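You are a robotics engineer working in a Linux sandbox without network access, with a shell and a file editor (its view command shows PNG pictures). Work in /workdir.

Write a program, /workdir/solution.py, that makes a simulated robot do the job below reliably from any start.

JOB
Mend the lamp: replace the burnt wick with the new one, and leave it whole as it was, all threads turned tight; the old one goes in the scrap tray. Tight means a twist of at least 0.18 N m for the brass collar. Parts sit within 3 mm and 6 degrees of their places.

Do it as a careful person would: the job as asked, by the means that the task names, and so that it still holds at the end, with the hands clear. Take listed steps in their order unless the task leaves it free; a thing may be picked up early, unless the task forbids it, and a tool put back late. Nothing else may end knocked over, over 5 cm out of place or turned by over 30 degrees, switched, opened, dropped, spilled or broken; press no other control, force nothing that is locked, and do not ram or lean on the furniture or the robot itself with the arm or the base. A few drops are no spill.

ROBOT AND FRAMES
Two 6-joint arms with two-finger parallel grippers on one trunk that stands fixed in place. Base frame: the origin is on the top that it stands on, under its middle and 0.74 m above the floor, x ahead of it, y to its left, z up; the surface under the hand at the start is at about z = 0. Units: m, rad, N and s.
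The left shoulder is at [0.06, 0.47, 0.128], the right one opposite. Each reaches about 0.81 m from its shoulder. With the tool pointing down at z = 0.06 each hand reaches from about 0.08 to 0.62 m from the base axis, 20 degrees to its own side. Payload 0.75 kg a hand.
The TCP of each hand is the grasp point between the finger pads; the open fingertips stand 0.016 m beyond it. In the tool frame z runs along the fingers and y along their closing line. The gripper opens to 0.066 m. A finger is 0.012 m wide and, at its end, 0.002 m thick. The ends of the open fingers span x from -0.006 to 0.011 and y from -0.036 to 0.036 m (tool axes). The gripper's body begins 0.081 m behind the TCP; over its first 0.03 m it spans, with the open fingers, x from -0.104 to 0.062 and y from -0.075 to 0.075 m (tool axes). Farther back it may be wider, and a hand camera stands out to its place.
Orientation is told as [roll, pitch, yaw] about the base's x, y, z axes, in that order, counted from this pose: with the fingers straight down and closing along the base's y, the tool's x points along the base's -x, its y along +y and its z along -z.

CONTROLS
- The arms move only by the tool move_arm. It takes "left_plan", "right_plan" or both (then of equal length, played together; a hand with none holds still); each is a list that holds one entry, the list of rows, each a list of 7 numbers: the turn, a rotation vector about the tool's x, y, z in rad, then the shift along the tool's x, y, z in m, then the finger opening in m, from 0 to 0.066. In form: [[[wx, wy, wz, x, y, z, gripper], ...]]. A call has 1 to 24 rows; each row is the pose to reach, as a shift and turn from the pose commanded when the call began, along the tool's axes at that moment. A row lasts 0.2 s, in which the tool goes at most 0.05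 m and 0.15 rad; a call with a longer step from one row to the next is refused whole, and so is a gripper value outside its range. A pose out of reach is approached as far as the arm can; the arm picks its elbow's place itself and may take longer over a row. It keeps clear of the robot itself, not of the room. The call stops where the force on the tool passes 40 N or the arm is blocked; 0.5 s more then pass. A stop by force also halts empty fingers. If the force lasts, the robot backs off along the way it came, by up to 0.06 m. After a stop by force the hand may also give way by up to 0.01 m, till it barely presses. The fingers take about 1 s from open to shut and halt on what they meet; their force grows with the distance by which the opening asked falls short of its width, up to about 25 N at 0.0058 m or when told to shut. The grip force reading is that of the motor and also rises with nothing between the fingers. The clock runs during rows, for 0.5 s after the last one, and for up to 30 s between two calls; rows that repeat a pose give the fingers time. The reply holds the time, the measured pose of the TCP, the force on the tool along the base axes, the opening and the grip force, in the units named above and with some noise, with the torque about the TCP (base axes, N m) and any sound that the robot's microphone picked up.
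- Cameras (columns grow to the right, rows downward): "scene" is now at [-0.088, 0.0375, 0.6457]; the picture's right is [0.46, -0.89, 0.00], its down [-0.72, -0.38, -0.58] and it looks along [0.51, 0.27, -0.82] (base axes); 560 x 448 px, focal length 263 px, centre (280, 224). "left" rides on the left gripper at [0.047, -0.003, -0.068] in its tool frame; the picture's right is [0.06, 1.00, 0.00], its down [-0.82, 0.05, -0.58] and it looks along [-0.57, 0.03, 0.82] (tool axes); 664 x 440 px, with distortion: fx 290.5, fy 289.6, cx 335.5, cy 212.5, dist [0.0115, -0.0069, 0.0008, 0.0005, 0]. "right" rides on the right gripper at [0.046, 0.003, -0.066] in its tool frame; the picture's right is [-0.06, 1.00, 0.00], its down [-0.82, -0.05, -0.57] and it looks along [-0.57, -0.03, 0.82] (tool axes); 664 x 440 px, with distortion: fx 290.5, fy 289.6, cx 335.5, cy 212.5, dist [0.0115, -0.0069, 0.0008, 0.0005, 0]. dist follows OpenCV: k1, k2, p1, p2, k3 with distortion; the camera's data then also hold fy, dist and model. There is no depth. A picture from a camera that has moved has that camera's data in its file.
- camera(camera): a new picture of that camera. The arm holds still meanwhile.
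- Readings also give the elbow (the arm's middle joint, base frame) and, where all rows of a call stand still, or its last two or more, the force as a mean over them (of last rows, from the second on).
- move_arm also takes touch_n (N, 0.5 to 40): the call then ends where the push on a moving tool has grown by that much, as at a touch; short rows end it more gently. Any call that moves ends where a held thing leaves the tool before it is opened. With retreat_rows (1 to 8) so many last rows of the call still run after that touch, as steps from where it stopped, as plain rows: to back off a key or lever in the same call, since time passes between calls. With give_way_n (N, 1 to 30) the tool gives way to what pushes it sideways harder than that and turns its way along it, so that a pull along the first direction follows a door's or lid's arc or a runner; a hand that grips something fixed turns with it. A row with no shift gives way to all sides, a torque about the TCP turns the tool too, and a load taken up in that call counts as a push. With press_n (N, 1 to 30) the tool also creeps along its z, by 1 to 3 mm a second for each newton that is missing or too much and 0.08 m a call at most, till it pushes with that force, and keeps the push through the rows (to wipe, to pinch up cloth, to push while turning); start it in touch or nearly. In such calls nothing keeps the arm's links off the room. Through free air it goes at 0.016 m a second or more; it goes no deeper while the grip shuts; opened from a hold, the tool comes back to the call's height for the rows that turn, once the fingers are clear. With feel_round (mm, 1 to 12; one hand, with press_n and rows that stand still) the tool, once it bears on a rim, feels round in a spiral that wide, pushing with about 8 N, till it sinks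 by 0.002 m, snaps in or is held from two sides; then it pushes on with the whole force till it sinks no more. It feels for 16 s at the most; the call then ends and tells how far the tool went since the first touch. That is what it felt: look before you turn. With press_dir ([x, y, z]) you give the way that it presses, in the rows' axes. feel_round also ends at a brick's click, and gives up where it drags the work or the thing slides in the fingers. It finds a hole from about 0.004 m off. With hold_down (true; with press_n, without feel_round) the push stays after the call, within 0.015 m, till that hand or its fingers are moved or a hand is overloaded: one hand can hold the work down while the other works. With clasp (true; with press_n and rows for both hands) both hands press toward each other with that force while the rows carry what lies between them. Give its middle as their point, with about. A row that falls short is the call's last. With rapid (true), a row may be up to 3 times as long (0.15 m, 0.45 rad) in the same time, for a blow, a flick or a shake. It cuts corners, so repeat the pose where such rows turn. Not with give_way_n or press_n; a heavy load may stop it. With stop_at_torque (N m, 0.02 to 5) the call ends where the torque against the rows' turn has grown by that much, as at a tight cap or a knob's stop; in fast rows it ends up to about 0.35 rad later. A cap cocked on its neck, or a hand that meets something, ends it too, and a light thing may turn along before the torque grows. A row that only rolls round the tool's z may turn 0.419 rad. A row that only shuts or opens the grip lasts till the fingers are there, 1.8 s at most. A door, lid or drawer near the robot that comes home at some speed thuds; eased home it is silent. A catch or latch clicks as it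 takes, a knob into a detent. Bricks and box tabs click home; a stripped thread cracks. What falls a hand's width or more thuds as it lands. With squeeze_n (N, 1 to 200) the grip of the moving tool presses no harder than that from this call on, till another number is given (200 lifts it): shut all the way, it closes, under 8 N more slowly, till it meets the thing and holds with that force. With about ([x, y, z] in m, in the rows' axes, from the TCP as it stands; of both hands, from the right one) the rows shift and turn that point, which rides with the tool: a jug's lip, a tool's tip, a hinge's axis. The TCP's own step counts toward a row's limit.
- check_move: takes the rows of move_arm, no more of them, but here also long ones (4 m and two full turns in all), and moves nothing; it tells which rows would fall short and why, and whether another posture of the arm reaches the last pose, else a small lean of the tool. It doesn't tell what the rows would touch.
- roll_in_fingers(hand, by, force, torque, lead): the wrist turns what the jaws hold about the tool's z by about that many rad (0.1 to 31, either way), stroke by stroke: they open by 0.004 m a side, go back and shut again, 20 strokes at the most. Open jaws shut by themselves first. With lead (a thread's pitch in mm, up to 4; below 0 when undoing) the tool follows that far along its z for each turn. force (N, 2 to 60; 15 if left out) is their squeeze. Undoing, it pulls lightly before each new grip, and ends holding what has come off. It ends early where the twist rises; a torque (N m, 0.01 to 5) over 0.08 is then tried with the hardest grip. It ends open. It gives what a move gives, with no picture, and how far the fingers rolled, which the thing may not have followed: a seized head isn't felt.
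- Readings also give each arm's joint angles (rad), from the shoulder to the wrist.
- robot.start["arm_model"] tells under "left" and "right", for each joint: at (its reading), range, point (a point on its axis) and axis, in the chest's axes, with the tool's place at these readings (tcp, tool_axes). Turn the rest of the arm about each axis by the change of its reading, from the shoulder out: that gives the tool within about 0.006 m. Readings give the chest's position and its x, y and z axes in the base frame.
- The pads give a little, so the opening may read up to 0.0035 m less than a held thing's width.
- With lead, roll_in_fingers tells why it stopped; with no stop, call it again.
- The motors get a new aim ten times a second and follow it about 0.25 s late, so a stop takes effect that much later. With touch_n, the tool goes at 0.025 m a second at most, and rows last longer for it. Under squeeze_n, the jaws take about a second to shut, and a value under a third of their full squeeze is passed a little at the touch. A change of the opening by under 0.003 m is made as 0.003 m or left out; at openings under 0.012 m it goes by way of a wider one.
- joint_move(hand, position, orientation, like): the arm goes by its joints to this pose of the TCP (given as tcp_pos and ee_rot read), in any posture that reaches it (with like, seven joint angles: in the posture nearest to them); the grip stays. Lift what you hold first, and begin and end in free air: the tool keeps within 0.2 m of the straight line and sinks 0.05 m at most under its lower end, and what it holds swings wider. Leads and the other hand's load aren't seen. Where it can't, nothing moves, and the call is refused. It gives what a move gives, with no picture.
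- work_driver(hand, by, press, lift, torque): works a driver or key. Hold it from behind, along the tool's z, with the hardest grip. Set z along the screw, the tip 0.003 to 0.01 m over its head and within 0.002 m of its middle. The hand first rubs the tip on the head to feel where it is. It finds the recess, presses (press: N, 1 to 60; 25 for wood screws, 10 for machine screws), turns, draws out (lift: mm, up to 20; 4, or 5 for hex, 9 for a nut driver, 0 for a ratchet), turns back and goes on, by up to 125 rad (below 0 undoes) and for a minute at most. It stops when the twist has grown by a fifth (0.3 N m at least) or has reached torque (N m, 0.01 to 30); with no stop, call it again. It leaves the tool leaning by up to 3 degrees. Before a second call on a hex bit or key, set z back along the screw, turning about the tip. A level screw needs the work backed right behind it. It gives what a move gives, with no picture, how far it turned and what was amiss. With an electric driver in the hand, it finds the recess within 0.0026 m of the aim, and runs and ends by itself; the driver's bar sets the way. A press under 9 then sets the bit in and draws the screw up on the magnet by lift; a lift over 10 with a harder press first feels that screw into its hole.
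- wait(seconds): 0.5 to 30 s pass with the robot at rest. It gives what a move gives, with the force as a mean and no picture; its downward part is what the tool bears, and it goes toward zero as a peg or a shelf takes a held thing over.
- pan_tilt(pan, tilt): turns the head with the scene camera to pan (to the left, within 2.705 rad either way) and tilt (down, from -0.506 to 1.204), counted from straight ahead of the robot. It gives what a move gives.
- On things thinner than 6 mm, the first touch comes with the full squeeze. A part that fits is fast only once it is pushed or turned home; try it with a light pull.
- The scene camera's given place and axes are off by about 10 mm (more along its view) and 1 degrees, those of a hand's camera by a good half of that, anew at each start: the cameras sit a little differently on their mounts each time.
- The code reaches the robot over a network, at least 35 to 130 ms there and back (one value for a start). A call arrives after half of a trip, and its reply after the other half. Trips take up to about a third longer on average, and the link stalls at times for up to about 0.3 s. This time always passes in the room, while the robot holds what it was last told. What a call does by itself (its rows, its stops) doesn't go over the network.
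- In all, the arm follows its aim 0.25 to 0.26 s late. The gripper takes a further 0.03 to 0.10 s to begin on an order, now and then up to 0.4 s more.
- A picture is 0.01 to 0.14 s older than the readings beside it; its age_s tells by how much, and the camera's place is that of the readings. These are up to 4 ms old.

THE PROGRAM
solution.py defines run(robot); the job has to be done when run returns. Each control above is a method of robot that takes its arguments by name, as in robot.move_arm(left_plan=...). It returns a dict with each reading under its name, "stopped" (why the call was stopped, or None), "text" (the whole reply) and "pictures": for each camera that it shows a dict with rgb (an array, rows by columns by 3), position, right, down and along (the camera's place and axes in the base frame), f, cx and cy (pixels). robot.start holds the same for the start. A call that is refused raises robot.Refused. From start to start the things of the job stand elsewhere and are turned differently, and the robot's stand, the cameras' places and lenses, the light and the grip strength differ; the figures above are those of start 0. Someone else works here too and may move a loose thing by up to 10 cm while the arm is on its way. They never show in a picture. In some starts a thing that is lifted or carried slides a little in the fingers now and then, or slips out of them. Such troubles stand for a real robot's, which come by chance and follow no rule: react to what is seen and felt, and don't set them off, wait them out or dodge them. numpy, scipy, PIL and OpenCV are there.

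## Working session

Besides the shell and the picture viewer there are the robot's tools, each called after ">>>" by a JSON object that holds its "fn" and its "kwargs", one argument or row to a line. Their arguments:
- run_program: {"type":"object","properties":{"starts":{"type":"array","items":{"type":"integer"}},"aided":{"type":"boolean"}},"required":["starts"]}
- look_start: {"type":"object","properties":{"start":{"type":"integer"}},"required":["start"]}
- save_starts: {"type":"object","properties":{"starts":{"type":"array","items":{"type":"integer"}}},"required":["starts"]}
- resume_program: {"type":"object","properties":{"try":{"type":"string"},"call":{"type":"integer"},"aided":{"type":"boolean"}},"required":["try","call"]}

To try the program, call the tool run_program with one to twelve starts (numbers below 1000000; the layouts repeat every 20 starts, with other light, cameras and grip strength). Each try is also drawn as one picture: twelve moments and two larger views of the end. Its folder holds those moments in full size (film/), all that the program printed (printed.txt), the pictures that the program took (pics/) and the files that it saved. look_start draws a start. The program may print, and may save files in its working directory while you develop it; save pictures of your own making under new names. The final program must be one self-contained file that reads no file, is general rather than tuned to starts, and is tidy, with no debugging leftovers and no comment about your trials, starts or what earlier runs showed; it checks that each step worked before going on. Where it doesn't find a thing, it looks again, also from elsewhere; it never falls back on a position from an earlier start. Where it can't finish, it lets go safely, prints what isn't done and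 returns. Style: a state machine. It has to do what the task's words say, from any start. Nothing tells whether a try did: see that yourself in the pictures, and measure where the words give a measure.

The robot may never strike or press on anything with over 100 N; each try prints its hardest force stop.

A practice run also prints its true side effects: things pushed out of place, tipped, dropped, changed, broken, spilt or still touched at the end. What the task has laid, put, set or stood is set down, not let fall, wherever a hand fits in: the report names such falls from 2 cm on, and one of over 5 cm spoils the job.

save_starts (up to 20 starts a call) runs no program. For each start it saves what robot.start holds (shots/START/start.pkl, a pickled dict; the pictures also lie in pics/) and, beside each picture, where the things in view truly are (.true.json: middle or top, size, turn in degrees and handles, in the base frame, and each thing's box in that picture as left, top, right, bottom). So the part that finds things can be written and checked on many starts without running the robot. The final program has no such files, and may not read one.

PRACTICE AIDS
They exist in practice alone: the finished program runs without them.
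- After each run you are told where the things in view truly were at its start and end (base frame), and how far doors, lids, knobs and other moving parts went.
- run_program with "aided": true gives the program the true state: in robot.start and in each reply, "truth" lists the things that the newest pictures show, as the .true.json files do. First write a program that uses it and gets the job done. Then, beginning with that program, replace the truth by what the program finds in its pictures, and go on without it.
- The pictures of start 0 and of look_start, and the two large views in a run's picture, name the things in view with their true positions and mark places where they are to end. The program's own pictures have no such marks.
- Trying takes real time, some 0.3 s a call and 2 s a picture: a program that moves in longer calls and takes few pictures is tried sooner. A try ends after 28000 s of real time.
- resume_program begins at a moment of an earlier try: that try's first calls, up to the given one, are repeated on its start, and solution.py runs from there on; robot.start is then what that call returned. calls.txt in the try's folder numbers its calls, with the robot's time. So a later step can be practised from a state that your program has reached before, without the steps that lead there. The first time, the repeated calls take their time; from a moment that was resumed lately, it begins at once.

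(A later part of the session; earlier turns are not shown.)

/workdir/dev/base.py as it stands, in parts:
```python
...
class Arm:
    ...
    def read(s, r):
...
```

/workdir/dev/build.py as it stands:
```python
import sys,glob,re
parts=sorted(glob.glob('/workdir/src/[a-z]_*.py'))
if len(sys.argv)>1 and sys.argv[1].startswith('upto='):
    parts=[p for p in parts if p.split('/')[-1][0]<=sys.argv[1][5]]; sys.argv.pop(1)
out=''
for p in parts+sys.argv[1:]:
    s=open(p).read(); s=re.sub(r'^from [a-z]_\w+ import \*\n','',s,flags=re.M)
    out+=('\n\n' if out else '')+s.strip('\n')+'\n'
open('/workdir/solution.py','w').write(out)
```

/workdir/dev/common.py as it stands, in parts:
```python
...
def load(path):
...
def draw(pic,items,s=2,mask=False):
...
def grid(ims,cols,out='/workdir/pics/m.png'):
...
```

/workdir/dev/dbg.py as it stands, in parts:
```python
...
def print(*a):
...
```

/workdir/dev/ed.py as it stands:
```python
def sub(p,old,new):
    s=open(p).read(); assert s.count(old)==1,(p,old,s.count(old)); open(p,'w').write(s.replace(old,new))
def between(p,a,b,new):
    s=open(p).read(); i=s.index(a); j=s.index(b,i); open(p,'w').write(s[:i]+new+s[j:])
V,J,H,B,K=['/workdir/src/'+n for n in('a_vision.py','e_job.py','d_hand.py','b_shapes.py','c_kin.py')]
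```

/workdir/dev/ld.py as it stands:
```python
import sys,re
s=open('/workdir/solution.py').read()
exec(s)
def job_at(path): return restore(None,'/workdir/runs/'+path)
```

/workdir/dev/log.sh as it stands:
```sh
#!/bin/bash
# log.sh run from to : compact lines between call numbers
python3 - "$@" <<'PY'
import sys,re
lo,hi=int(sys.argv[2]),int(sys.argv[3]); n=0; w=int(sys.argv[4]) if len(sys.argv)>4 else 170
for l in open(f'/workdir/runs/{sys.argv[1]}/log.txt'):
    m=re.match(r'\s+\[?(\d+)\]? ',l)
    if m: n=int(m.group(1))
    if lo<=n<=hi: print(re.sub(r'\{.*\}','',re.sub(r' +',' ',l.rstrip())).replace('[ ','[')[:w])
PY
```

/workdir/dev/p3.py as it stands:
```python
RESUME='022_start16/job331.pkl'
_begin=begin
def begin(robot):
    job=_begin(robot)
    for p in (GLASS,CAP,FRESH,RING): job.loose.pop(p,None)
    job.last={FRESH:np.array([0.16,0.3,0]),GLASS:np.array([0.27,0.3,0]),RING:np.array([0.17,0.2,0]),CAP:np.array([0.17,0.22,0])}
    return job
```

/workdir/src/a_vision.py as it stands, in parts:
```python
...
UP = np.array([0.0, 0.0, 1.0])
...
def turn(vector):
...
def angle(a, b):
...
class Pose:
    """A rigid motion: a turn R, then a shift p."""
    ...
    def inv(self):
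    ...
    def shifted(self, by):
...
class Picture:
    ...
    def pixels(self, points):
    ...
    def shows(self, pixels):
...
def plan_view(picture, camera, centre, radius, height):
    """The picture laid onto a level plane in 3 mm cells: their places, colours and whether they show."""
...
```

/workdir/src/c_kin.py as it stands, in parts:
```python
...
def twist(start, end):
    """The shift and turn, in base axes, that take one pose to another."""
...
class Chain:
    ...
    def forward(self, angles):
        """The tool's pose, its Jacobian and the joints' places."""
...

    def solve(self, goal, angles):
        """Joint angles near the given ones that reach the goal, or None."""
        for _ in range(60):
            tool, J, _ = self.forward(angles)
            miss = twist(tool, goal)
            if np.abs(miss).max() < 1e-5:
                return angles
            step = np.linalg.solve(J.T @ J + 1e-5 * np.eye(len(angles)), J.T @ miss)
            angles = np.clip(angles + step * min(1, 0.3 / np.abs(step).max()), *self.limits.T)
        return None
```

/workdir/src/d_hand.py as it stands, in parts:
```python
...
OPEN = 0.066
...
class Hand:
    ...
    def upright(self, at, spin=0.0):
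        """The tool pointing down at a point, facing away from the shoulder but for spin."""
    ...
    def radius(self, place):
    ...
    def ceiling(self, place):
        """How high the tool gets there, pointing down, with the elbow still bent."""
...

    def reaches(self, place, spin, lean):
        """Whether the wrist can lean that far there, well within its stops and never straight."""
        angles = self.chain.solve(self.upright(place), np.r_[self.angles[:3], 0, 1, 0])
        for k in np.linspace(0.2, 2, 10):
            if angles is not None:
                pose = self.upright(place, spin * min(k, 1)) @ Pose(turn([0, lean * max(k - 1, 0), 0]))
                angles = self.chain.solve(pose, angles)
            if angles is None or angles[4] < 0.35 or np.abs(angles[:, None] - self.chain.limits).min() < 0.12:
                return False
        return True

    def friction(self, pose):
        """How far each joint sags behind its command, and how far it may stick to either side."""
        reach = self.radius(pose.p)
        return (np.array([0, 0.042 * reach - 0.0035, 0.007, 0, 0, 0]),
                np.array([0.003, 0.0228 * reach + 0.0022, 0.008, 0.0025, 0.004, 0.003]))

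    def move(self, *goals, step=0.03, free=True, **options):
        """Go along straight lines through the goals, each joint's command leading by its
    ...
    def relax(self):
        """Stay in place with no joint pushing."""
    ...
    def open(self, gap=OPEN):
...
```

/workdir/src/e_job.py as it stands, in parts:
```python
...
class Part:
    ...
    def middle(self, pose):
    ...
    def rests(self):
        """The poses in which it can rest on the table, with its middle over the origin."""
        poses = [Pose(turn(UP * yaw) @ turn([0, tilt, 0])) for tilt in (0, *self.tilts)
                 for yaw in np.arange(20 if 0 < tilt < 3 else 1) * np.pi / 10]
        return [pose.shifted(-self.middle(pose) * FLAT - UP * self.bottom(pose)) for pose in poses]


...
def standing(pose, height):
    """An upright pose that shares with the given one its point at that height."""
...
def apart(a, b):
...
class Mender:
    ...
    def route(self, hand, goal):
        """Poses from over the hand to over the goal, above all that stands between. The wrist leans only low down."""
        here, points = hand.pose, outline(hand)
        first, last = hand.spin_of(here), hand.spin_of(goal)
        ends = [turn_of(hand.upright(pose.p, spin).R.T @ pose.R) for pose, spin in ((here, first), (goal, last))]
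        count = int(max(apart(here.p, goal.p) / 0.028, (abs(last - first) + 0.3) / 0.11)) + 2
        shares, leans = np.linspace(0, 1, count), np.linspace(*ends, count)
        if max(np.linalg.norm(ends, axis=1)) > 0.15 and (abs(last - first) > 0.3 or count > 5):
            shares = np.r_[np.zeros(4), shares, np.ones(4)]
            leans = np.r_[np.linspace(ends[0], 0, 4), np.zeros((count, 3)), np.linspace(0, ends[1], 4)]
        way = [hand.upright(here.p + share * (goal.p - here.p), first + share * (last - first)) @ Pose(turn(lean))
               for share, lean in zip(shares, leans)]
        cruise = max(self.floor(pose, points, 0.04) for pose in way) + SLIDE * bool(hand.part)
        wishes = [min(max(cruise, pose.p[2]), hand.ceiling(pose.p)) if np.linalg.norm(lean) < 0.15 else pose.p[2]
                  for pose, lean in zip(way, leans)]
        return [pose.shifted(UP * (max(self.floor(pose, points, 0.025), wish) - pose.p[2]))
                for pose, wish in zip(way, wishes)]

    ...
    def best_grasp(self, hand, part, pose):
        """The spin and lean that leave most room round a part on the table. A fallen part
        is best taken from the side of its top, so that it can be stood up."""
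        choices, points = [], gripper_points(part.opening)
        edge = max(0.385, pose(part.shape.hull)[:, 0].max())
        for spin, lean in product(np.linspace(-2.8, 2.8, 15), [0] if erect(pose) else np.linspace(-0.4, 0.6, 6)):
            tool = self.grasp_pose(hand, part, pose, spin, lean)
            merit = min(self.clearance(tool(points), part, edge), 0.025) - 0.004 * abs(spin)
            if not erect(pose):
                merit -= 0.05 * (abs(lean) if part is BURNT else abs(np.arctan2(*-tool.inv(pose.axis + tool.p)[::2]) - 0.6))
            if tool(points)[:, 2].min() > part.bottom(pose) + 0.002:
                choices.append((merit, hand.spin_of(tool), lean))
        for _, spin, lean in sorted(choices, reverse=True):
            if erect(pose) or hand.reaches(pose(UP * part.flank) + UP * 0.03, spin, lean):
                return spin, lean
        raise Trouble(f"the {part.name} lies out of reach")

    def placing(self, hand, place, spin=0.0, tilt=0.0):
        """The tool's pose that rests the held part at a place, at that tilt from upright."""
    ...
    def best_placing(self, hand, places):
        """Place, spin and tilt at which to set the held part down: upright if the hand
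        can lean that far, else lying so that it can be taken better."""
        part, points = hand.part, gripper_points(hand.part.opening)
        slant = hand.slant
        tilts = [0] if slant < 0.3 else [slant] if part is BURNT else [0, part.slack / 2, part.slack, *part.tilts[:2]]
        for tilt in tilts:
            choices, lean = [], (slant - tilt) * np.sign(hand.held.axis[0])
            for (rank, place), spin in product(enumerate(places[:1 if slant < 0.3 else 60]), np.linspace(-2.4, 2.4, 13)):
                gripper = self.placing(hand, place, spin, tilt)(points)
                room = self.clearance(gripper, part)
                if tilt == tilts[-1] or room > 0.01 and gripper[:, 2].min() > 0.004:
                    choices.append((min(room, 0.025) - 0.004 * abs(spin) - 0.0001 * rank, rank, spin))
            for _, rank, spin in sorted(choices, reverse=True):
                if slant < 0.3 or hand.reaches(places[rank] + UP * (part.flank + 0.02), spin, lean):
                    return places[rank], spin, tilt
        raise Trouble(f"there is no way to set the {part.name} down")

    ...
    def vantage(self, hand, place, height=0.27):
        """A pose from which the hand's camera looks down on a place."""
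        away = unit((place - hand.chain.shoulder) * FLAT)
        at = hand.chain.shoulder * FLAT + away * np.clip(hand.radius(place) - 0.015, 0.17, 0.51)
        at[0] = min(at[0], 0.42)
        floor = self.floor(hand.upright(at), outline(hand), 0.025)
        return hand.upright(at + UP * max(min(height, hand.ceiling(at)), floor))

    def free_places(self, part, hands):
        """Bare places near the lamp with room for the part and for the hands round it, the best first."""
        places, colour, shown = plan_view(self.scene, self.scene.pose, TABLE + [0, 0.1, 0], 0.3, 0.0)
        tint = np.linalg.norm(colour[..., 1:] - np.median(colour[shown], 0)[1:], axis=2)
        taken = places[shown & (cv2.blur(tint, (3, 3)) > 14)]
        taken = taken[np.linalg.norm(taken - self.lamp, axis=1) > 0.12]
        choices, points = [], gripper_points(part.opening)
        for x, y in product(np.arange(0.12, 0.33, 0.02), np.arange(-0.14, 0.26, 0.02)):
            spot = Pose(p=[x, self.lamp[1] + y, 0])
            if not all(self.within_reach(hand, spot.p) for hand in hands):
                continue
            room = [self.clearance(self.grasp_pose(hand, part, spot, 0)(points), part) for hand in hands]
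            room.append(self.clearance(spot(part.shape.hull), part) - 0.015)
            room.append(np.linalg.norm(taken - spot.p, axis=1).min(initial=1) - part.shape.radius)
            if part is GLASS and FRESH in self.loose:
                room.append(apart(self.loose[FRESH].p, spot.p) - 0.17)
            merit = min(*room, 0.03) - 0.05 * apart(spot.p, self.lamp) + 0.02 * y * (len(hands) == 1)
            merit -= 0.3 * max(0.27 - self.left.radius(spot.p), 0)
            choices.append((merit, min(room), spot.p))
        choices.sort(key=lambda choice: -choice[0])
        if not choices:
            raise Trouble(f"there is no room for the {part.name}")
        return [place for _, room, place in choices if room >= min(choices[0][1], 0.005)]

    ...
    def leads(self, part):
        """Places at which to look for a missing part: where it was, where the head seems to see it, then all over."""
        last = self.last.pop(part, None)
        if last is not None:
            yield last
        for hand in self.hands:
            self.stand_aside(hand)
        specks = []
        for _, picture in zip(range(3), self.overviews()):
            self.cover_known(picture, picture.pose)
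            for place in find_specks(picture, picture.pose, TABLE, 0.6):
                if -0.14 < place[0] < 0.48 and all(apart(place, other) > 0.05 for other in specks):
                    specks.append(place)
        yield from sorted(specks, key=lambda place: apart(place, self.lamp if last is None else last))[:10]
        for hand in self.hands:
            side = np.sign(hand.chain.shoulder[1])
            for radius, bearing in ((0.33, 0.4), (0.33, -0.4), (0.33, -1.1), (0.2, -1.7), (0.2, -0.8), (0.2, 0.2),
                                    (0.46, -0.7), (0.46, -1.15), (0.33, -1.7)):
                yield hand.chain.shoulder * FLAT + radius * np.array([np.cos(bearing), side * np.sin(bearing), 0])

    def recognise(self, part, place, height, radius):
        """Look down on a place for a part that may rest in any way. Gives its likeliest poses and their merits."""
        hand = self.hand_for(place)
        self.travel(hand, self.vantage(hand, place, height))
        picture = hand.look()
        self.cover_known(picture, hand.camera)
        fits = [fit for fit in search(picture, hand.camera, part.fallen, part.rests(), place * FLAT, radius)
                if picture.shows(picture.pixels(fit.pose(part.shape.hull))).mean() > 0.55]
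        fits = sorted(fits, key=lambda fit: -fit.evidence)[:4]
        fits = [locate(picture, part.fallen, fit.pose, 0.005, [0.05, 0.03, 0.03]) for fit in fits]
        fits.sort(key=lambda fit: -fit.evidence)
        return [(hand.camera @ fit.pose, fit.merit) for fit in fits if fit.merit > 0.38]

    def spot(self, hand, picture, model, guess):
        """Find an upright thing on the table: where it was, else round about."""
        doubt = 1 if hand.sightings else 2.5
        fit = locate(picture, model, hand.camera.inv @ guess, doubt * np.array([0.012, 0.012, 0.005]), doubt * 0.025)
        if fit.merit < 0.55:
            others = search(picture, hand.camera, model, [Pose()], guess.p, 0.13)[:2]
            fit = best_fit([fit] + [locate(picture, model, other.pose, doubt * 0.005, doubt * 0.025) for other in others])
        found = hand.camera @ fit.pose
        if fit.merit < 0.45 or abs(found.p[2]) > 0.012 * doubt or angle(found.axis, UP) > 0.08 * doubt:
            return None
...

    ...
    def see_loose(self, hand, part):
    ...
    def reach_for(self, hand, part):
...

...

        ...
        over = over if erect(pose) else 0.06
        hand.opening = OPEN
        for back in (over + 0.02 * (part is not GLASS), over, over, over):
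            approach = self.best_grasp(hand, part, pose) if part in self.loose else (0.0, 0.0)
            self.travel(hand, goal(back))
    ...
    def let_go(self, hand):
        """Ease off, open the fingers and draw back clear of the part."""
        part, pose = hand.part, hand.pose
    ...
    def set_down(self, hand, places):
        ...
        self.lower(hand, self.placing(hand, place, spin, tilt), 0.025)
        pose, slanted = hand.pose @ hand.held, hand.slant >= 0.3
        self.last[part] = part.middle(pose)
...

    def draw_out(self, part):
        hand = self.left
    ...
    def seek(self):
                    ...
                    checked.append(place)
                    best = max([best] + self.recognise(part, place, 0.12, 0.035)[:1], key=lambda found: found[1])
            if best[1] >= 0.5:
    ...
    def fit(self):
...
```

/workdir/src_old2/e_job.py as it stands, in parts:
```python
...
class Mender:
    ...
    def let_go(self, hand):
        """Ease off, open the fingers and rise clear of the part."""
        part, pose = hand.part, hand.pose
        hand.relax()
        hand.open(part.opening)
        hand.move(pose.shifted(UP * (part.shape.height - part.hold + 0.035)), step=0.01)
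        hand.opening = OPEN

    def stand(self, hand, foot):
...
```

View /workdir/pics/m.png

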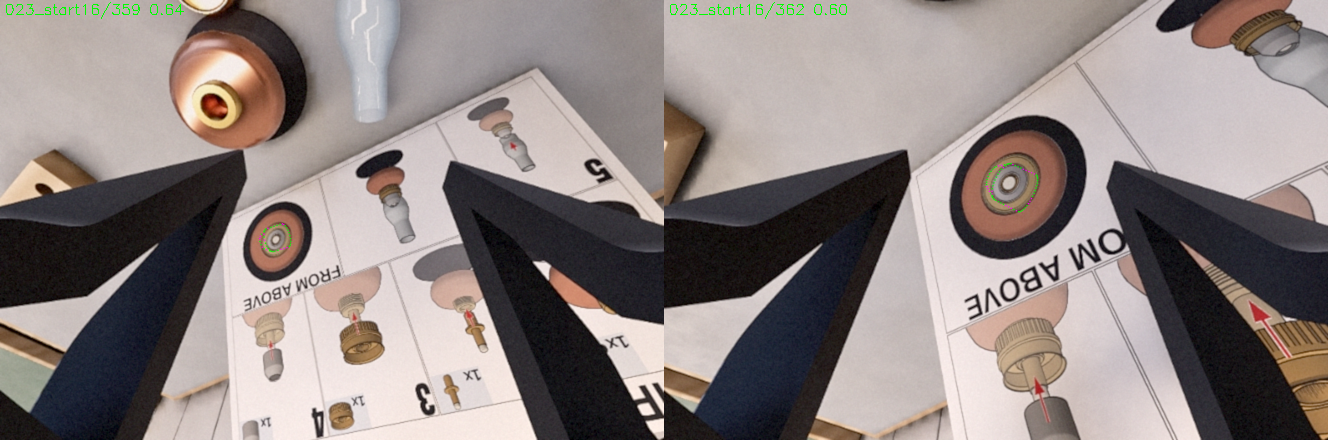

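```bash
cd /workdir/dev; python3 - <<'EOF'
from ed import *
sub(J,"        at[0] = min(at[0], 0.42)\n","        at[0] = min(at[0], 0.325 + 0.35 * height)\n")
sub(J,'''    def free_places(self, part, hands):''','''    def on_table(self, place):
        """Whether a place is short of the leaflet, or showed bare table to the head."""
        _, table, shown = plan_view(self.scene, self.scene.pose, self.lamp - [0.1, 0, 0], 0.2, 0.0)
        colour = plan_view(self.scene, self.scene.pose, place, 0.03, 0.0)[1] - np.median(table[shown], 0)
        bare = (np.abs(colour[..., 0] + 8) < 13) & (np.linalg.norm(colour[..., 1:], axis=2) < 7)
        return -0.14 < place[0] < 0.4 or 0 < place[0] < 0.52 and bare.mean() > 0.5

    def free_places(self, part, hands):''')
sub(J,"if -0.14 < place[0] < 0.48 and all(","if self.on_table(place) and all(")
sub(J,'''                if picture.shows(picture.pixels(fit.pose(part.shape.hull))).mean() > 0.55]
''','''                if picture.shows(picture.pixels(fit.pose(part.shape.hull))).mean() > 0.55
                and self.on_table(part.middle(hand.camera @ fit.pose))]
''')
sub(J,'''    def spot(self, hand''','''    def confirm(self, part, pose):
        """Look more closely at what seems to be a part. Gives its pose and merit if two views agree."""
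        for height in (0.12, 0.19):
            before = pose
            for pose, merit in self.recognise(part, part.middle(before), height, 0.035)[:1]:
                if apart(part.middle(pose), part.middle(before)) < 0.018 and angle(pose.axis, before.axis) < 0.3:
                    return pose, merit
            if pose is before:
                break
        return None, 0.0

    def spot(self, hand''')
sub(J,"best = max([best] + self.recognise(part, place, 0.12, 0.035)[:1], key=lambda found: found[1])","best = max(best, self.confirm(part, pose), key=lambda found: found[1])")
EOF
cat > t39.py <<'EOF'
from common import *
from e_job import *
ims=[]
for d in sorted(glob.glob('../runs/019_*'))+sorted(glob.glob('../runs/017_*'))[:2]:
    f=sorted(glob.glob(d+'/pics/*scene.png'))[0]
    job=object.__new__(Mender); job.scene=pic=load(f); job.lamp=np.array([0.295,0.1,0])
    im=draw(pic,[],1)
    for x,y in product(np.arange(0.41,0.52,0.03),np.arange(-0.3,0.6,0.03)):
        p=np.array([x,y,0]); cv2.circle(im,tuple(np.int32(pic.pixels(pic.pose.inv(p)))),1,(0,255,0) if job.on_table(p) else (0,0,255),-1)
    c=np.int32(pic.pixels(pic.pose.inv(np.array([0.45,0.15,0])))); im=np.pad(im,((200,200),(200,200),(0,0)))
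    ims.append(im[c[1]+110:c[1]+290,c[0]+50:c[0]+350])
grid(ims,4)
for f in sorted(glob.glob('../shots/*/pics/000_scene.true.json')):
    t=json.load(open(f)); t=t if isinstance(t,list) else t.get('things',t)
    print([(x['centre'],x['yaw']) for x in t if x['name']=='leaflet'],end=' ')
print([x for x in t if x['name']=='leaflet'])
EOF
python3 t39.py
```

```text
[([0.513, 0.164, 0.133], -97.0)] [([0.56, 0.157, 0.133], -104.0)] [([0.583, 0.224, 0.133], -97.0)] [([0.507, 0.194, 0.133], -93.0)] [([0.553, 0.175, 0.133], -93.0)] [([0.555, 0.176, 0.133], -84.0)] [] [([0.517, 0.181, 0.133], -100.0)] [([0.526, 0.19, 0.133], -98.0)] [([0.563, 0.211, 0.133], -96.0)] [([0.538, 0.165, 0.133], -104.0)] [([0.518, 0.172, 0.133], -83.0)] [([0.559, 0.186, 0.133], -91.0)] [([0.504, 0.262, 0.133], -94.0)] [([0.583, 0.171, 0.133], -88.0)] [([0.517, 0.161, 0.133], -98.0)] [([0.492, 0.179, 0.133], -87.0)] [([0.598, 0.167, 0.133], -91.0)] [([0.554, 0.176, 0.133], -85.0)] [([0.53, 0.154, 0.133], -94.0)] [{'name': 'leaflet', 'centre': [0.53, 0.154, 0.133], 'size': [0.42, 0.193, 0.265], 'yaw': -94.0, 'tilt': 0, 'foot_top_z': [0.0, 0.265], 'box': [279, 88, 474, 256]}]
```

View /workdir/pics/m.png

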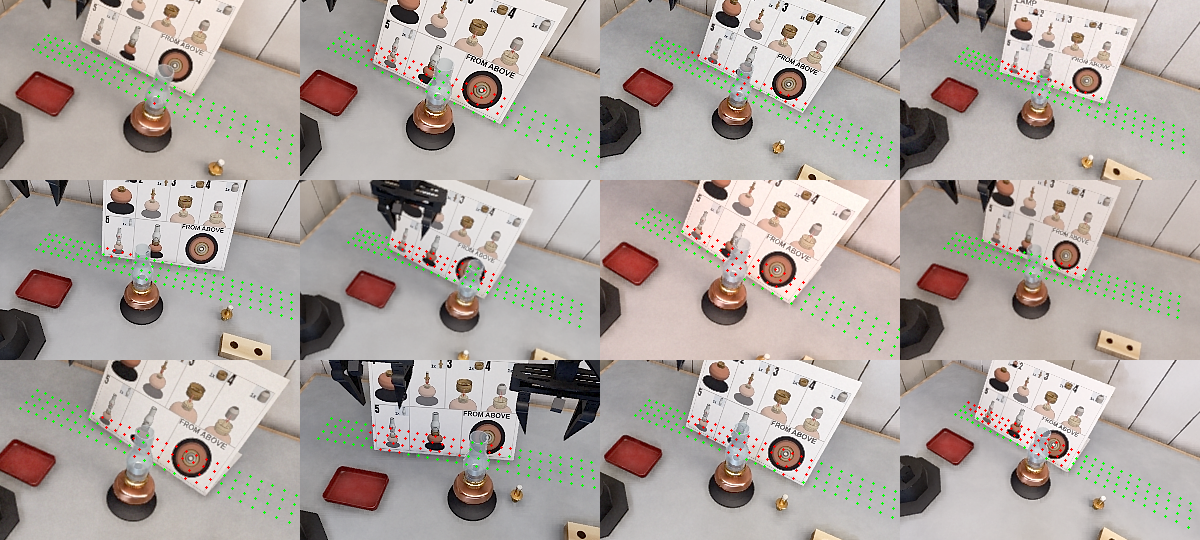

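```bash
cd /workdir; python3 dev/build.py dev/dbg.py dev/p3.py
```

```text
(no output)
```

>>> {"fn": "resume_program", "kwargs": {
  "try": "022_start16",
  "call": 331,
  "aided": true
}}

```text
start 16: the program ran to its end; ended at 947 s after 274 calls; force stops 0; side effects: none; picture: runs/024_start16/film.png
truly, at the start (base frame, m): new wick middle [0.189, -0.011, 0.034], turned 133.0 degrees; flame cone middle [0.295, 0.15, 0.124], turned -90.0 degrees; glass chimney middle [0.295, 0.15, 0.174], turned -90.0 degrees; brass collar middle [0.295, 0.15, 0.105], turned -90.0 degrees; lamp scrap top [0.255, 0.46, 0.004], turned -90.0 degrees; scrap tray middle [0.255, 0.46, 0.011], turned -90.0 degrees; leaflet middle [0.526, 0.19, 0.133], turned -98.0 degrees; oil lamp base middle [0.295, 0.15, 0.05], turned -90.0 degrees; wick holder middle [0.235, -0.15, 0.017], turned -90.0 degrees
truly, at the end (base frame, m): new wick middle [0.119, 0.168, 0.034], turned -44.0 degrees; flame cone middle [0.146, 0.065, 0.018], turned -134.0 degrees; glass chimney middle [0.305, 0.016, 0.068], turned -14.0 degrees; burnt wick middle [0.255, 0.459, 0.038], turned -39.0 degrees; oil lamp base middle [0.293, 0.157, 0.05], turned -87.0 degrees; wick holder middle [0.235, -0.15, 0.017], turned -90.0 degrees; leaflet middle [0.526, 0.19, 0.133], turned -98.0 degrees
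TROUBLE 432 a pose is out of the left arm's reach
TROUBLE 601 a pose is out of the left arm's reach
TROUBLE 602 a pose is out of the left arm's reach
TROUBLE 603 a pose is out of the left arm's reach
TROUBLE 603 a pose is out of the left arm's reach
Trouble: a pose is out of the left arm's reach
Not done: the new wick has not been fitted; the brass collar has not been fitted; the flame cone has not been fitted; the glass chimney has not been fitted; the collar has not been tightened
```

```bash
cd /workdir; dev/sum.sh 024 | cut -c1-900; dev/log.sh 024_start16 424 436 150 | grep -v "^ \[" ;  dev/log.sh 024_start16 585 606 150 | grep -v "^ \["
```

```text
== 024_start16
seek331 seek337 seek343 seek359 pick_up365 park378 seek395 pick_up403 park414 [TROUBLE 432 a pose is out of the left arm's reach] retreat432 seek433 pick_up438 park450 seek466 pick_up496 park505 seek522 pick_up528 park545 seek567 pick_up571 park582 [TROUBLE 601 a pose is out of the left arm's reach] retreat601 seek602 [TROUBLE 602 a pose is out of the left arm's reach] retreat602 seek603 [TROUBLE 603 a pose is out of the left arm's reach] retreat603 seek603 [TROUBLE 603 a pose is out of the left arm's reach] give_up603 [Trouble: a pose is out of the left arm's reach] [Not done: the new wick has not been fitted; the brass collar has not been fitted; the flame cone has not been fitted; the glass chimney has not been fitted; the collar has not been tightened]
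   slide 377 grasp.shut NEW 52 -> 33 tilt 106
   slide 504 grasp.shut NEW 52 -> 37 tilt 75
   slide 508 set_down.travel NEW 36 -> 56 tilt 2
 424 l set_down.lower n=1 p=[141.2 58.0 32.8] ax=[-7.8 40.2] s=0.00 gap=33.9 b=-0.3 tz=0.01 | CONE(142, 74) z8 y-141 t21
 425 l set_down.lower n=1 p=[141.2 57.6 29.3] ax=[-7.8 40.2] s=0.00 gap=33.9 b=-0.3 tz=0.02 | CONE(142, 73) z5 y-141 t21
 426 l set_down.lower n=1 p=[141.2 57.0 28.8] ax=[-7.9 40.1] s=-0.00 gap=33.9 b=-4.0 tz=0.01 | CONE(141, 73) z4 y-141 t21
 427 l set_down.lower n=1 p=[141.2 57.5 26.7] ax=[-7.9 39.9] s=-0.00 gap=33.9 b=-2.4 tz=0.02 | CONE(141, 73) z2 y-141 t21
 428 l set_down.lower n=1 p=[141.4 58.1 22.5] ax=[-7.7 40.2] s=-0.00 gap=33.9 b=1.2 tz=0.00 | CONE(142, 74) z-2 y-141 t21
 429 l set_down.lower n=1 p=[141.4 58.3 22.7] ax=[-7.8 40.2] s=-0.00 gap=33.9 b=-1.8 tz=0.02
 430 l set_down.lower n=1 p=[141.4 58.1 22.5] ax=[-7.8 40.1] s=-0.00 gap=33.9 b=7.1 tz=-0.02
 431 l let_go.relax n=1 p=[141.4 58.0 22.5] ax=[-7.8 40.1] s=-0.00 gap=33.9 b=-3.6 tz=-0.02
 432 l let_go.open n=1 p=[141.4 58.0 22.5] ax=[-7.8 40.1] s=-0.00 gap=49.9 b=-2.7 tz=0.02 | CONE(146, 65) z0 y-134 t0
TROUBLE 432 a pose is out of the left arm's reach
STATE retreat call 432
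 433 l retreat.back_off n=5 p=[140.9 58.2 66.0] ax=[-7.8 40.5] s=0.00 gap=49.9 b=-7.1 tz=-0.05
STATE seek call 433
 434 l recognise.travel n=1 p=[140.9 58.2 70.5] ax=[-7.8 40.4] s=0.00 gap=65.9 b=-7.9 tz=-0.02
 435 l recognise.travel n=9 p=[137.2 82.9 271.9] ax=[-0.1 0.1] s=-0.01 gap=65.9 b=-1.5 tz=0.01
 585 l set_down.travel n=24 p=[295.2 4.2 183.5] ax=[5.6 3.1] s=1.64 gap=35.5 b=-1.3 tz=0.01 | CHIM(260, -12) z134 y-58 t89
 586 l set_down.travel n=14 p=[297.9 4.0 160.8] ax=[49.3 28.1] s=1.89 gap=35.5 b=-1.7 tz=-0.10 | CHIM(308, 16) z44 y-15 t2
 587 l set_down.travel n=1 p=[295.7 5.9 153.3] ax=[49.4 27.8] s=1.92 gap=35.5 b=-1.9 tz=-0.20 | CHIM(307, 18) z36 y-16 t3
 TRUE CHIM(306, 18) z36 y-16 t3
 589 l park.set_down n=3 p=[294.6 5.1 132.1] ax=[49.1 28.7] s=1.93 gap=35.5 b=-0.7 tz=-0.10 | CHIM(304, 17) z16 y-14 t1
 590 l set_down.lower n=1 p=[294.9 3.1 130.7] ax=[49.1 28.9] s=1.92 gap=35.5 b=-0.8 tz=0.14 | CHIM(304, 15) z15 y-14 t1
 591 l set_down.lower n=1 p=[295.2 3.7 125.7] ax=[49.3 28.5] s=1.93 gap=35.5 b=-0.9 tz=0.12 | CHIM(304, 15) z10 y-15 t1
 592 l set_down.lower n=1 p=[295.1 3.4 123.6] ax=[49.1 28.7] s=1.93 gap=35.5 b=-1.9 tz=-0.20 | CHIM(304, 15) z8 y-15 t1
 593 l set_down.lower n=1 p=[294.8 3.7 119.9] ax=[49.1 28.8] s=1.94 gap=35.5 b=-1.0 tz=-0.01 | CHIM(304, 15) z4 y-14 t1
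 594 l set_down.lower n=1 p=[295.0 3.8 117.0] ax=[49.1 28.7] s=1.94 gap=35.5 b=-1.3 tz=0.08 | CHIM(304, 16) z1 y-14 t1
 595 l set_down.lower n=1 p=[295.5 4.7 115.0] ax=[49.2 28.5] s=1.95 gap=35.5 b=-3.2 tz=-0.02 | CHIM(305, 16) z0 y-15 t1
 596 l set_down.lower n=1 p=[295.6 4.9 115.1] ax=[49.1 28.6] s=1.95 gap=35.5 b=-0.4 tz=-0.14 | CHIM(305, 16) z0 y-14 t1
 597 l set_down.lower n=1 p=[295.6 4.9 115.1] ax=[49.1 28.6] s=1.95 gap=35.5 b=0.3 tz=-0.12 | CHIM(305, 17) z0 y-14 t1
 598 l set_down.lower n=1 p=[295.9 4.1 115.1] ax=[49.2 28.7] s=1.95 gap=35.5 b=0.6 tz=-0.11 | CHIM(305, 16) z0 y-14 t0
 599 l set_down.lower n=2 p=[295.9 4.1 115.1] ax=[49.1 28.8] s=1.95 gap=35.5 b=2.1 tz=-0.19
 600 l let_go.relax n=1 p=[295.9 4.0 115.2] ax=[49.1 28.8] s=1.95 gap=35.5 b=-4.1 tz=0.04
 601 l let_go.open n=1 p=[296.0 4.0 115.4] ax=[49.1 28.8] s=1.95 gap=65.9 b=-3.8 tz=0.06
TROUBLE 601 a pose is out of the left arm's reach
STATE retreat call 601
 602 l retreat.back_off n=12 p=[295.3 3.1 232.2] ax=[49.0 28.9] s=1.69 gap=65.9 b=-8.2 tz=0.13
STATE seek call 602
TROUBLE 602 a pose is out of the left arm's reach
STATE retreat call 602
 603 l retreat.back_off n=1 p=[295.3 3.4 234.6] ax=[49.0 28.9] s=1.69 gap=65.9 b=-6.7 tz=0.05
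STATE seek call 603
TROUBLE 603 a pose is out of the left arm's reach
STATE retreat call 603
STATE seek call 603
TROUBLE 603 a pose is out of the left arm's reach
STATE give_up call 603
 604 l give_up.open n=1 p=[295.2 3.4 235.0] ax=[49.0 28.9] s=1.69 gap=65.9 b=-6.7 tz=0.05
Trouble: a pose is out of the left arm's reach
 605 r give_up.open n=1 p=[300.5 -470.8 325.2] ax=[-0.6 -0.3] s=0.00 gap=65.9 b=-2.4 tz=0.03
Not done: the new wick has not been fitted; the brass collar has not been fitted; the flame cone has not been fitted; the glass chimney has not been f
```

View /workdir/runs/024_start16/film.png

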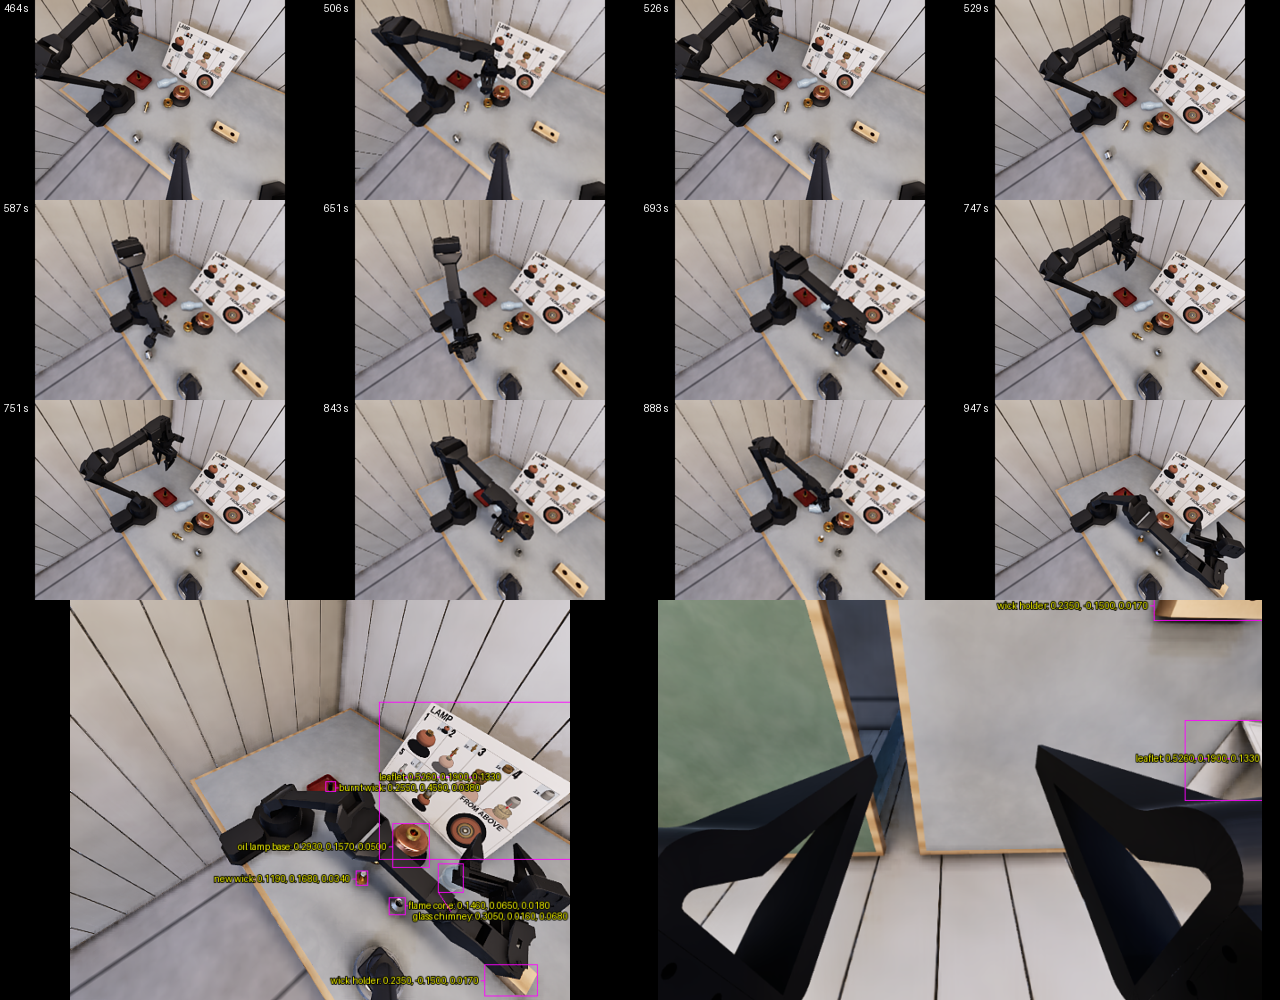

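```bash
cd /workdir; dev/log.sh 024_start16 378 403 140 | grep -v "lower" | awk '{k=$1} k!=p{n=0} {p=k; if(n++<1) print}'; echo ...; dev/log.sh 024_start16 450 497 140 | grep -v "lower\|recognise.travel" | awk '{k=$1} k!=p{n=0} {p=k; if(n++<1) print}'
```

```text
 378 l pick_up n=4 p=[95.8 274.2 44.4] ax=[21.5 6.7] s=-0.85 gap=13.3 b=-9.8 tz=-0.11 | NEW(114, 284) z12 y-16 t106
STATE park call 378
 379 l set_down.travel n=2 p=[95.8 273.9 69.5] ax=[21.6 6.7] s=-0.89 gap=13.3 b=-9.4 tz=-0.10 | NEW(114, 284) z37 y-16 t106
 [380] kept s=0.69 at=[146.0 288.8 73.9] d=[0.1 -0.6 -0.2] tilt=[-52.8 -15.8]
 381 l set_down.travel n=24 p=[123.9 174.6 111.1] ax=[0.0 -0.2] s=-0.01 gap=13.3 b=-2.5 tz=-0.04 | NEW(122, 196) z74 y-24 t83
 382 l set_down.travel n=3 p=[124.4 174.4 81.9] ax=[1.7 -8.7] s=-0.01 gap=13.3 b=-1.4 tz=-0.02 | NEW(122, 193) z39 y-45 t74
 383 l set_down.travel n=1 p=[121.0 172.9 71.9] ax=[1.9 -8.7] s=0.00 gap=13.3 b=-1.0 tz=0.04 | NEW(119, 192) z29 y-45 t74
 [384] kept s=0.71 at=[112.0 218.8 47.8] d=[0.6 -0.1 -0.0] tilt=[10.9 -54.1]
 385 l park.set_down n=3 p=[122.0 174.2 49.2] ax=[1.7 -8.7] s=-0.01 gap=13.3 b=-2.0 tz=-0.03 | NEW(119, 193) z6 y-45 t74
 393 l let_go.relax n=1 p=[123.0 173.0 33.2] ax=[1.7 -9.5] s=-0.02 gap=13.3 b=-5.6 tz=-0.04 | NEW(120, 191) z-10 y-43 t74
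 394 l let_go.open n=1 p=[124.1 173.0 32.9] ax=[1.9 -9.6] s=-0.02 gap=40.6 b=-3.5 tz=0.04 | NEW(121, 192) z-10 y-42 t74
 395 l set_down.let_go n=4 p=[122.7 179.8 69.6] ax=[1.6 -9.7] s=-0.02 gap=40.6 b=-8.7 tz=0.01
STATE seek call 395
 396 l recognise.travel n=2 p=[123.0 180.2 98.5] ax=[1.5 -9.7] s=-0.02 gap=65.9 b=-8.5 tz=0.01
 397 l recognise.travel n=5 p=[116.2 202.1 270.0] ax=[0.1 0.3] s=0.01 gap=65.9 b=-2.4 tz=-0.01
 398 l recognise.travel n=1 p=[116.9 199.5 270.4] ax=[0.2 -0.1] s=-0.00 gap=65.9 b=-1.1 tz=0.05
 [399] NEW_WICK_ m=0.51 s=0.53 n=81 at=[124.6 162.7 20.6] d=[-2.7 -0.5 -0.6] tilt=[-11.6 53.1]
 400 l recognise.travel n=8 p=[115.8 208.3 121.7] ax=[-0.1 -0.1] s=-0.00 gap=65.9 b=-1.2 tz=0.00
 [401] NEW_WICK_ m=0.74 s=0.74 n=140 at=[114.3 217.8 7.3] d=[0.0 -0.0 -0.1] tilt=[10.5 -53.8]
 402 l recognise.travel n=4 p=[116.6 201.5 189.0] ax=[-0.1 -0.0] s=-0.01 gap=65.9 b=-7.2 tz=0.05
 [403] NEW_WICK_ m=0.61 s=0.61 n=118 at=[113.2 218.8 6.5] d=[0.0 -0.0 -0.1] tilt=[10.7 -54.4]
STATE pick_up call 403
...
 450 l pick_up n=4 p=[374.8 251.1 54.7] ax=[19.0 -11.7] s=0.14 gap=35.5 b=-11.3 tz=-0.01 | CHIM(335, 283) z2 y-125 t97
STATE park call 450
 451 l set_down.travel n=2 p=[374.4 252.6 77.5] ax=[19.0 -11.4] s=0.14 gap=35.5 b=-10.8 tz=-0.05 | CHIM(334, 284) z25 y-125 t97
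 [452] kept s=0.47 at=[279.1 307.6 86.8] d=[-1.0 0.5 -0.7] tilt=[49.2 -28.2]
 453 l set_down.travel n=20 p=[342.0 301.8 78.8] ax=[23.0 -4.4] s=0.69 gap=35.5 b=-0.9 tz=0.11 | CHIM(296, 319) z27 y-105 t96
 454 l set_down.travel n=1 p=[342.2 299.8 68.8] ax=[23.7 -4.4] s=0.75 gap=35.5 b=-1.3 tz=0.13 | CHIM(296, 317) z17 y-105 t95
 TRUE CHIM(296, 317) z16 y-105 t95
 [455] kept s=0.41 at=[233.7 320.4 74.3] d=[-1.2 -0.1 -0.6] tilt=[56.0 -10.4]
 456 l park.set_down n=3 p=[341.2 300.7 45.7] ax=[22.6 -3.8] s=0.80 gap=35.5 b=-3.7 tz=-0.03 | CHIM(295, 317) z-6 y-105 t97
 464 l let_go.relax n=1 p=[342.2 299.3 29.5] ax=[22.7 -3.7] s=0.87 gap=35.5 b=-6.2 tz=-0.11 | CHIM(296, 315) z-23 y-106 t98
 465 l let_go.open n=1 p=[341.7 298.4 29.6] ax=[22.6 -3.7] s=0.87 gap=65.9 b=-4.7 tz=-0.04 | CHIM(296, 316) z-22 y-106 t98
 466 l set_down.let_go n=11 p=[299.4 305.9 127.4] ax=[22.6 -4.3] s=0.72 gap=65.9 b=-8.8 tz=-0.07
STATE seek call 466
 471 l stand_aside.travel n=7 p=[241.5 459.7 277.8] ax=[-0.2 0.1] s=-0.00 gap=65.9 b=-2.7 tz=-0.02
 472 l stand_aside.travel n=1 p=[239.9 460.6 279.6] ax=[0.2 0.1] s=-0.00 gap=65.9 b=-8.6 tz=0.01
 [480] CHIMNEY_ m=0.59 s=0.59 n=81 at=[273.9 375.8 28.4] d=[-0.4 0.0 -0.2] tilt=[0.6 57.3]
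 [483] CHIMNEY_ m=0.41 s=0.42 n=134 at=[302.5 406.9 37.5] d=[-1.4 -0.0 3.8] tilt=[-56.8 2.4]
 [486] CHIMNEY_ m=0.42 s=0.42 n=206 at=[227.3 383.2 48.3] d=[-0.5 0.6 4.1] tilt=[-0.4 56.3]
 [489] CHIMNEY_ m=0.30 s=0.31 n=122 at=[380.7 444.6 33.5] d=[-4.0 2.0 -1.3] tilt=[-16.5 -54.6]
 [491] CHIMNEY_ m=0.31 s=0.32 n=91 at=[380.5 413.0 36.1] d=[-4.4 0.4 0.6] tilt=[-14.8 -55.0]
 [493] CHIMNEY_ m=0.53 s=0.61 n=128 at=[231.8 319.0 38.0] d=[-2.4 -11.3 5.5] tilt=[55.8 -10.2]
 [496] CHIMNEY_ m=0.52 s=0.60 n=209 at=[233.1 318.9 38.2] d=[-3.6 -11.0 1.4] tilt=[55.9 -10.0]
STATE pick_up call 496
 497 l reach_for.travel n=20 p=[130.0 136.7 98.8] ax=[-3.8 21.8] s=-0.01 gap=65.9 b=-0.9 tz=-0.03
```

```bash
cd /workdir/dev; python3 - <<'EOF'
from ed import *
between(H,"    def reaches(self","    def friction(self",'''    def reaches(self, place, spin, lean, back=0.0):
        """Whether the tool can lean that far over a place, go down to it and draw back,
        with wrist and elbow bent and all joints well within their stops."""
        rise = UP * np.clip(self.ceiling(place) - place[2], 0, 0.09)
        way = [self.upright(place + rise, spin * share) for share in np.linspace(0, 1, 6)]
        way += [way[-1] @ Pose(turn([0, lean * share, 0])) for share in np.linspace(0.2, 1, 5)]
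        way += [way[-1].shifted(-rise) @ Pose(p=-UP * by) for by in (0, back)]
        angles = np.r_[self.angles[:2], 1, 0, 1, 0]
        for pose in way:
            angles = self.chain.solve(pose, angles)
            if angles is None or min(angles[2], angles[4]) < 0.35:
                return False
            if np.abs(angles[:, None] - self.chain.limits).min() < 0.12:
                return False
        return True

''')
sub(K,'''    def solve(self, goal, angles):
        """Joint angles near the given ones that reach the goal, or None."""''','''    def solve(self, goal, angles, within=0.0):
        """Joint angles near the given ones that reach the goal, or come within so much of it, or None."""''')
sub(K,'''*self.limits.T)
        return None''','''*self.limits.T)
        return angles if np.abs(miss).max() < within else None''')
sub(J,'''        wishes = [min(max(cruise, pose.p[2]), hand.ceiling(pose.p)) if np.linalg.norm(lean) < 0.15 else pose.p[2]
                  for pose, lean in zip(way, leans)]
''','''        wishes = [min(max(cruise * (np.linalg.norm(lean) < 0.15), pose.p[2]), hand.ceiling(pose.p))
                  for pose, lean in zip(way, leans)]
''')
sub(J,"hand.reaches(pose(UP * part.flank) + UP * 0.03, spin, lean)","hand.reaches(pose(UP * part.flank), spin, lean, 0.06)")
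sub(J,"hand.reaches(places[rank] + UP * (part.flank + 0.02), spin, lean)","hand.reaches(self.placing(hand, places[rank], spin, tilt).p, spin, lean)")
between(J,'''        """Ease off, open the fingers and draw''',"        hand.opening = OPEN\n\n    def set_down",'''        """Ease off, open the fingers and rise clear of the part."""
        part, pose = hand.part, hand.pose
        top = (pose @ hand.held)(part.shape.hull)[:, 2].max()
        hand.relax()
        hand.open(part.opening)
        hand.move(pose.shifted(UP * (top + 0.035 - pose.p[2])), step=0.01)
''')
between(J,"        pose, slanted = hand.pose","    def draw_out",'''        pose = hand.pose @ hand.held
        self.loose[part] = standing(pose, part.hold) if tilt <= part.slack + 0.1 else pose
        self.let_go(hand)
        self.see_loose(hand, part)

''')
sub(J,"np.arange(20 if 0 < tilt < 3 else 1) * np.pi / 10]","np.linspace(0, 2 * np.pi, count if 0 < tilt < 3 else 1, endpoint=False)]")
sub(J,'''        poses = [Pose(turn(UP * yaw)''','''        count = int(12 + 200 * self.shape.height)
        poses = [Pose(turn(UP * yaw)''')
EOF
python3 - <<'EOF'
exec(open('ld.py').read())
import builtins; pr=builtins.print
import sys; sys.path.insert(0,'../src'); import c_kin
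job=job_at('024_start16/job602.pkl'); h=job.left
pr(h.angles*100, h.pose.p*1000)
for z in (0.2,0.22,0.232,0.25,0.27):
    goal=h.upright(np.r_[h.pose.p[:2],z],1.2); a=np.r_[h.angles[:2],1,0,1,1.2]
    for _ in range(60):
        tool,J,_=h.chain.forward(a); miss=twist(tool,goal)
        step=np.linalg.solve(J.T@J+1e-5*np.eye(6),J.T@miss); a=np.clip(a+step*min(1,0.3/np.abs(step).max()),*h.chain.limits.T)
    pr(z,h.ceiling(goal.p),a*100,miss*1000)
EOF
```

```text
[ 145.8   93.4   82.1 -169.4  202.6  169.1] [295.3   3.1 232.2]
0.2 0.22433911935130318 [110.3  66.3  66.6   0.1 181.3 119.9] [ 0.0 -0.0  0.0 -0.0 -0.0  0.0]
0.22 0.22433911935130318 [110.3  71.4  50.4   0.1 192.5 119.9] [ 0.0 -0.0 -0.0  0.0  0.0  0.0]
0.232 0.22433911935130318 [110.3  78.6  32.3   0.1 203.3 119.9] [ 0.0 -0.0 -0.0  0.0  0.0 -0.0]
0.25 0.22433911935130318 [110.3  70.0  44.6   0.1 199.6 119.9] [ 3.2 -6.3  4.3  0.0  0.0  0.0]
0.27 0.22433911935130318 [110.3  67.8  43.4   0.1 203.0 119.9] [  7.2 -14.2  10.4   0.1   0.1   0.0]
```

```bash
cd /workdir/dev; python3 - <<'EOF'
from ed import *
sub(H,'''                angles = self.chain.solve(pose, angles)
                if angles is None:
                    raise''','''                angles = self.chain.solve(pose, angles, 0.012)
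                if angles is None:
                    raise''')
sub(J,'''                    choices.append((min(room, 0.025) - 0.004 * abs(spin) - 0.0001 * rank, rank, spin))
''','''                    stretch = max(hand.radius(place) - 0.42, 0)
                    choices.append((min(room, 0.025) - 0.004 * abs(spin) - 0.0001 * rank - 0.2 * stretch, rank, spin))
''')
EOF
cd ..; python3 dev/build.py dev/dbg.py dev/p3.py
```

```text
(no output)
```

>>> {"fn": "resume_program", "kwargs": {
  "try": "022_start16",
  "call": 331,
  "aided": true
}}

```text
start 16: the program ran to its end; ended at 2031 s after 1292 calls; force stops 0; side effects: none; picture: runs/025_start16/film.png
truly, at the start (base frame, m): new wick middle [0.189, -0.011, 0.034], turned 133.0 degrees; flame cone middle [0.295, 0.15, 0.124], turned -90.0 degrees; glass chimney middle [0.295, 0.15, 0.174], turned -90.0 degrees; brass collar middle [0.295, 0.15, 0.105], turned -90.0 degrees; lamp scrap top [0.255, 0.46, 0.004], turned -90.0 degrees; scrap tray middle [0.255, 0.46, 0.011], turned -90.0 degrees; leaflet middle [0.526, 0.19, 0.133], turned -98.0 degrees; oil lamp base middle [0.295, 0.15, 0.05], turned -90.0 degrees; wick holder middle [0.235, -0.15, 0.017], turned -90.0 degrees
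truly, at the end (base frame, m): flame cone middle [0.293, 0.157, 0.124], turned -83.0 degrees; glass chimney middle [0.292, 0.156, 0.174], turned 54.0 degrees; brass collar middle [0.293, 0.156, 0.105], turned 70.0 degrees; burnt wick middle [0.255, 0.46, 0.038], turned -40.0 degrees; lamp scrap top [0.255, 0.461, 0.004], turned -90.0 degrees; scrap tray middle [0.255, 0.461, 0.011], turned -90.0 degrees; oil lamp base middle [0.293, 0.156, 0.05], turned -91.0 degrees; leaflet middle [0.526, 0.19, 0.133], turned -98.0 degrees; wick holder middle [0.235, -0.15, 0.017], turned -90.0 degrees
TROUBLE 734 the glass chimney does not lie where it did
TROUBLE 1410 the glass chimney does not stand where it did
The lamp is whole again with its new wick, and the burnt one is in the scrap tray.
```

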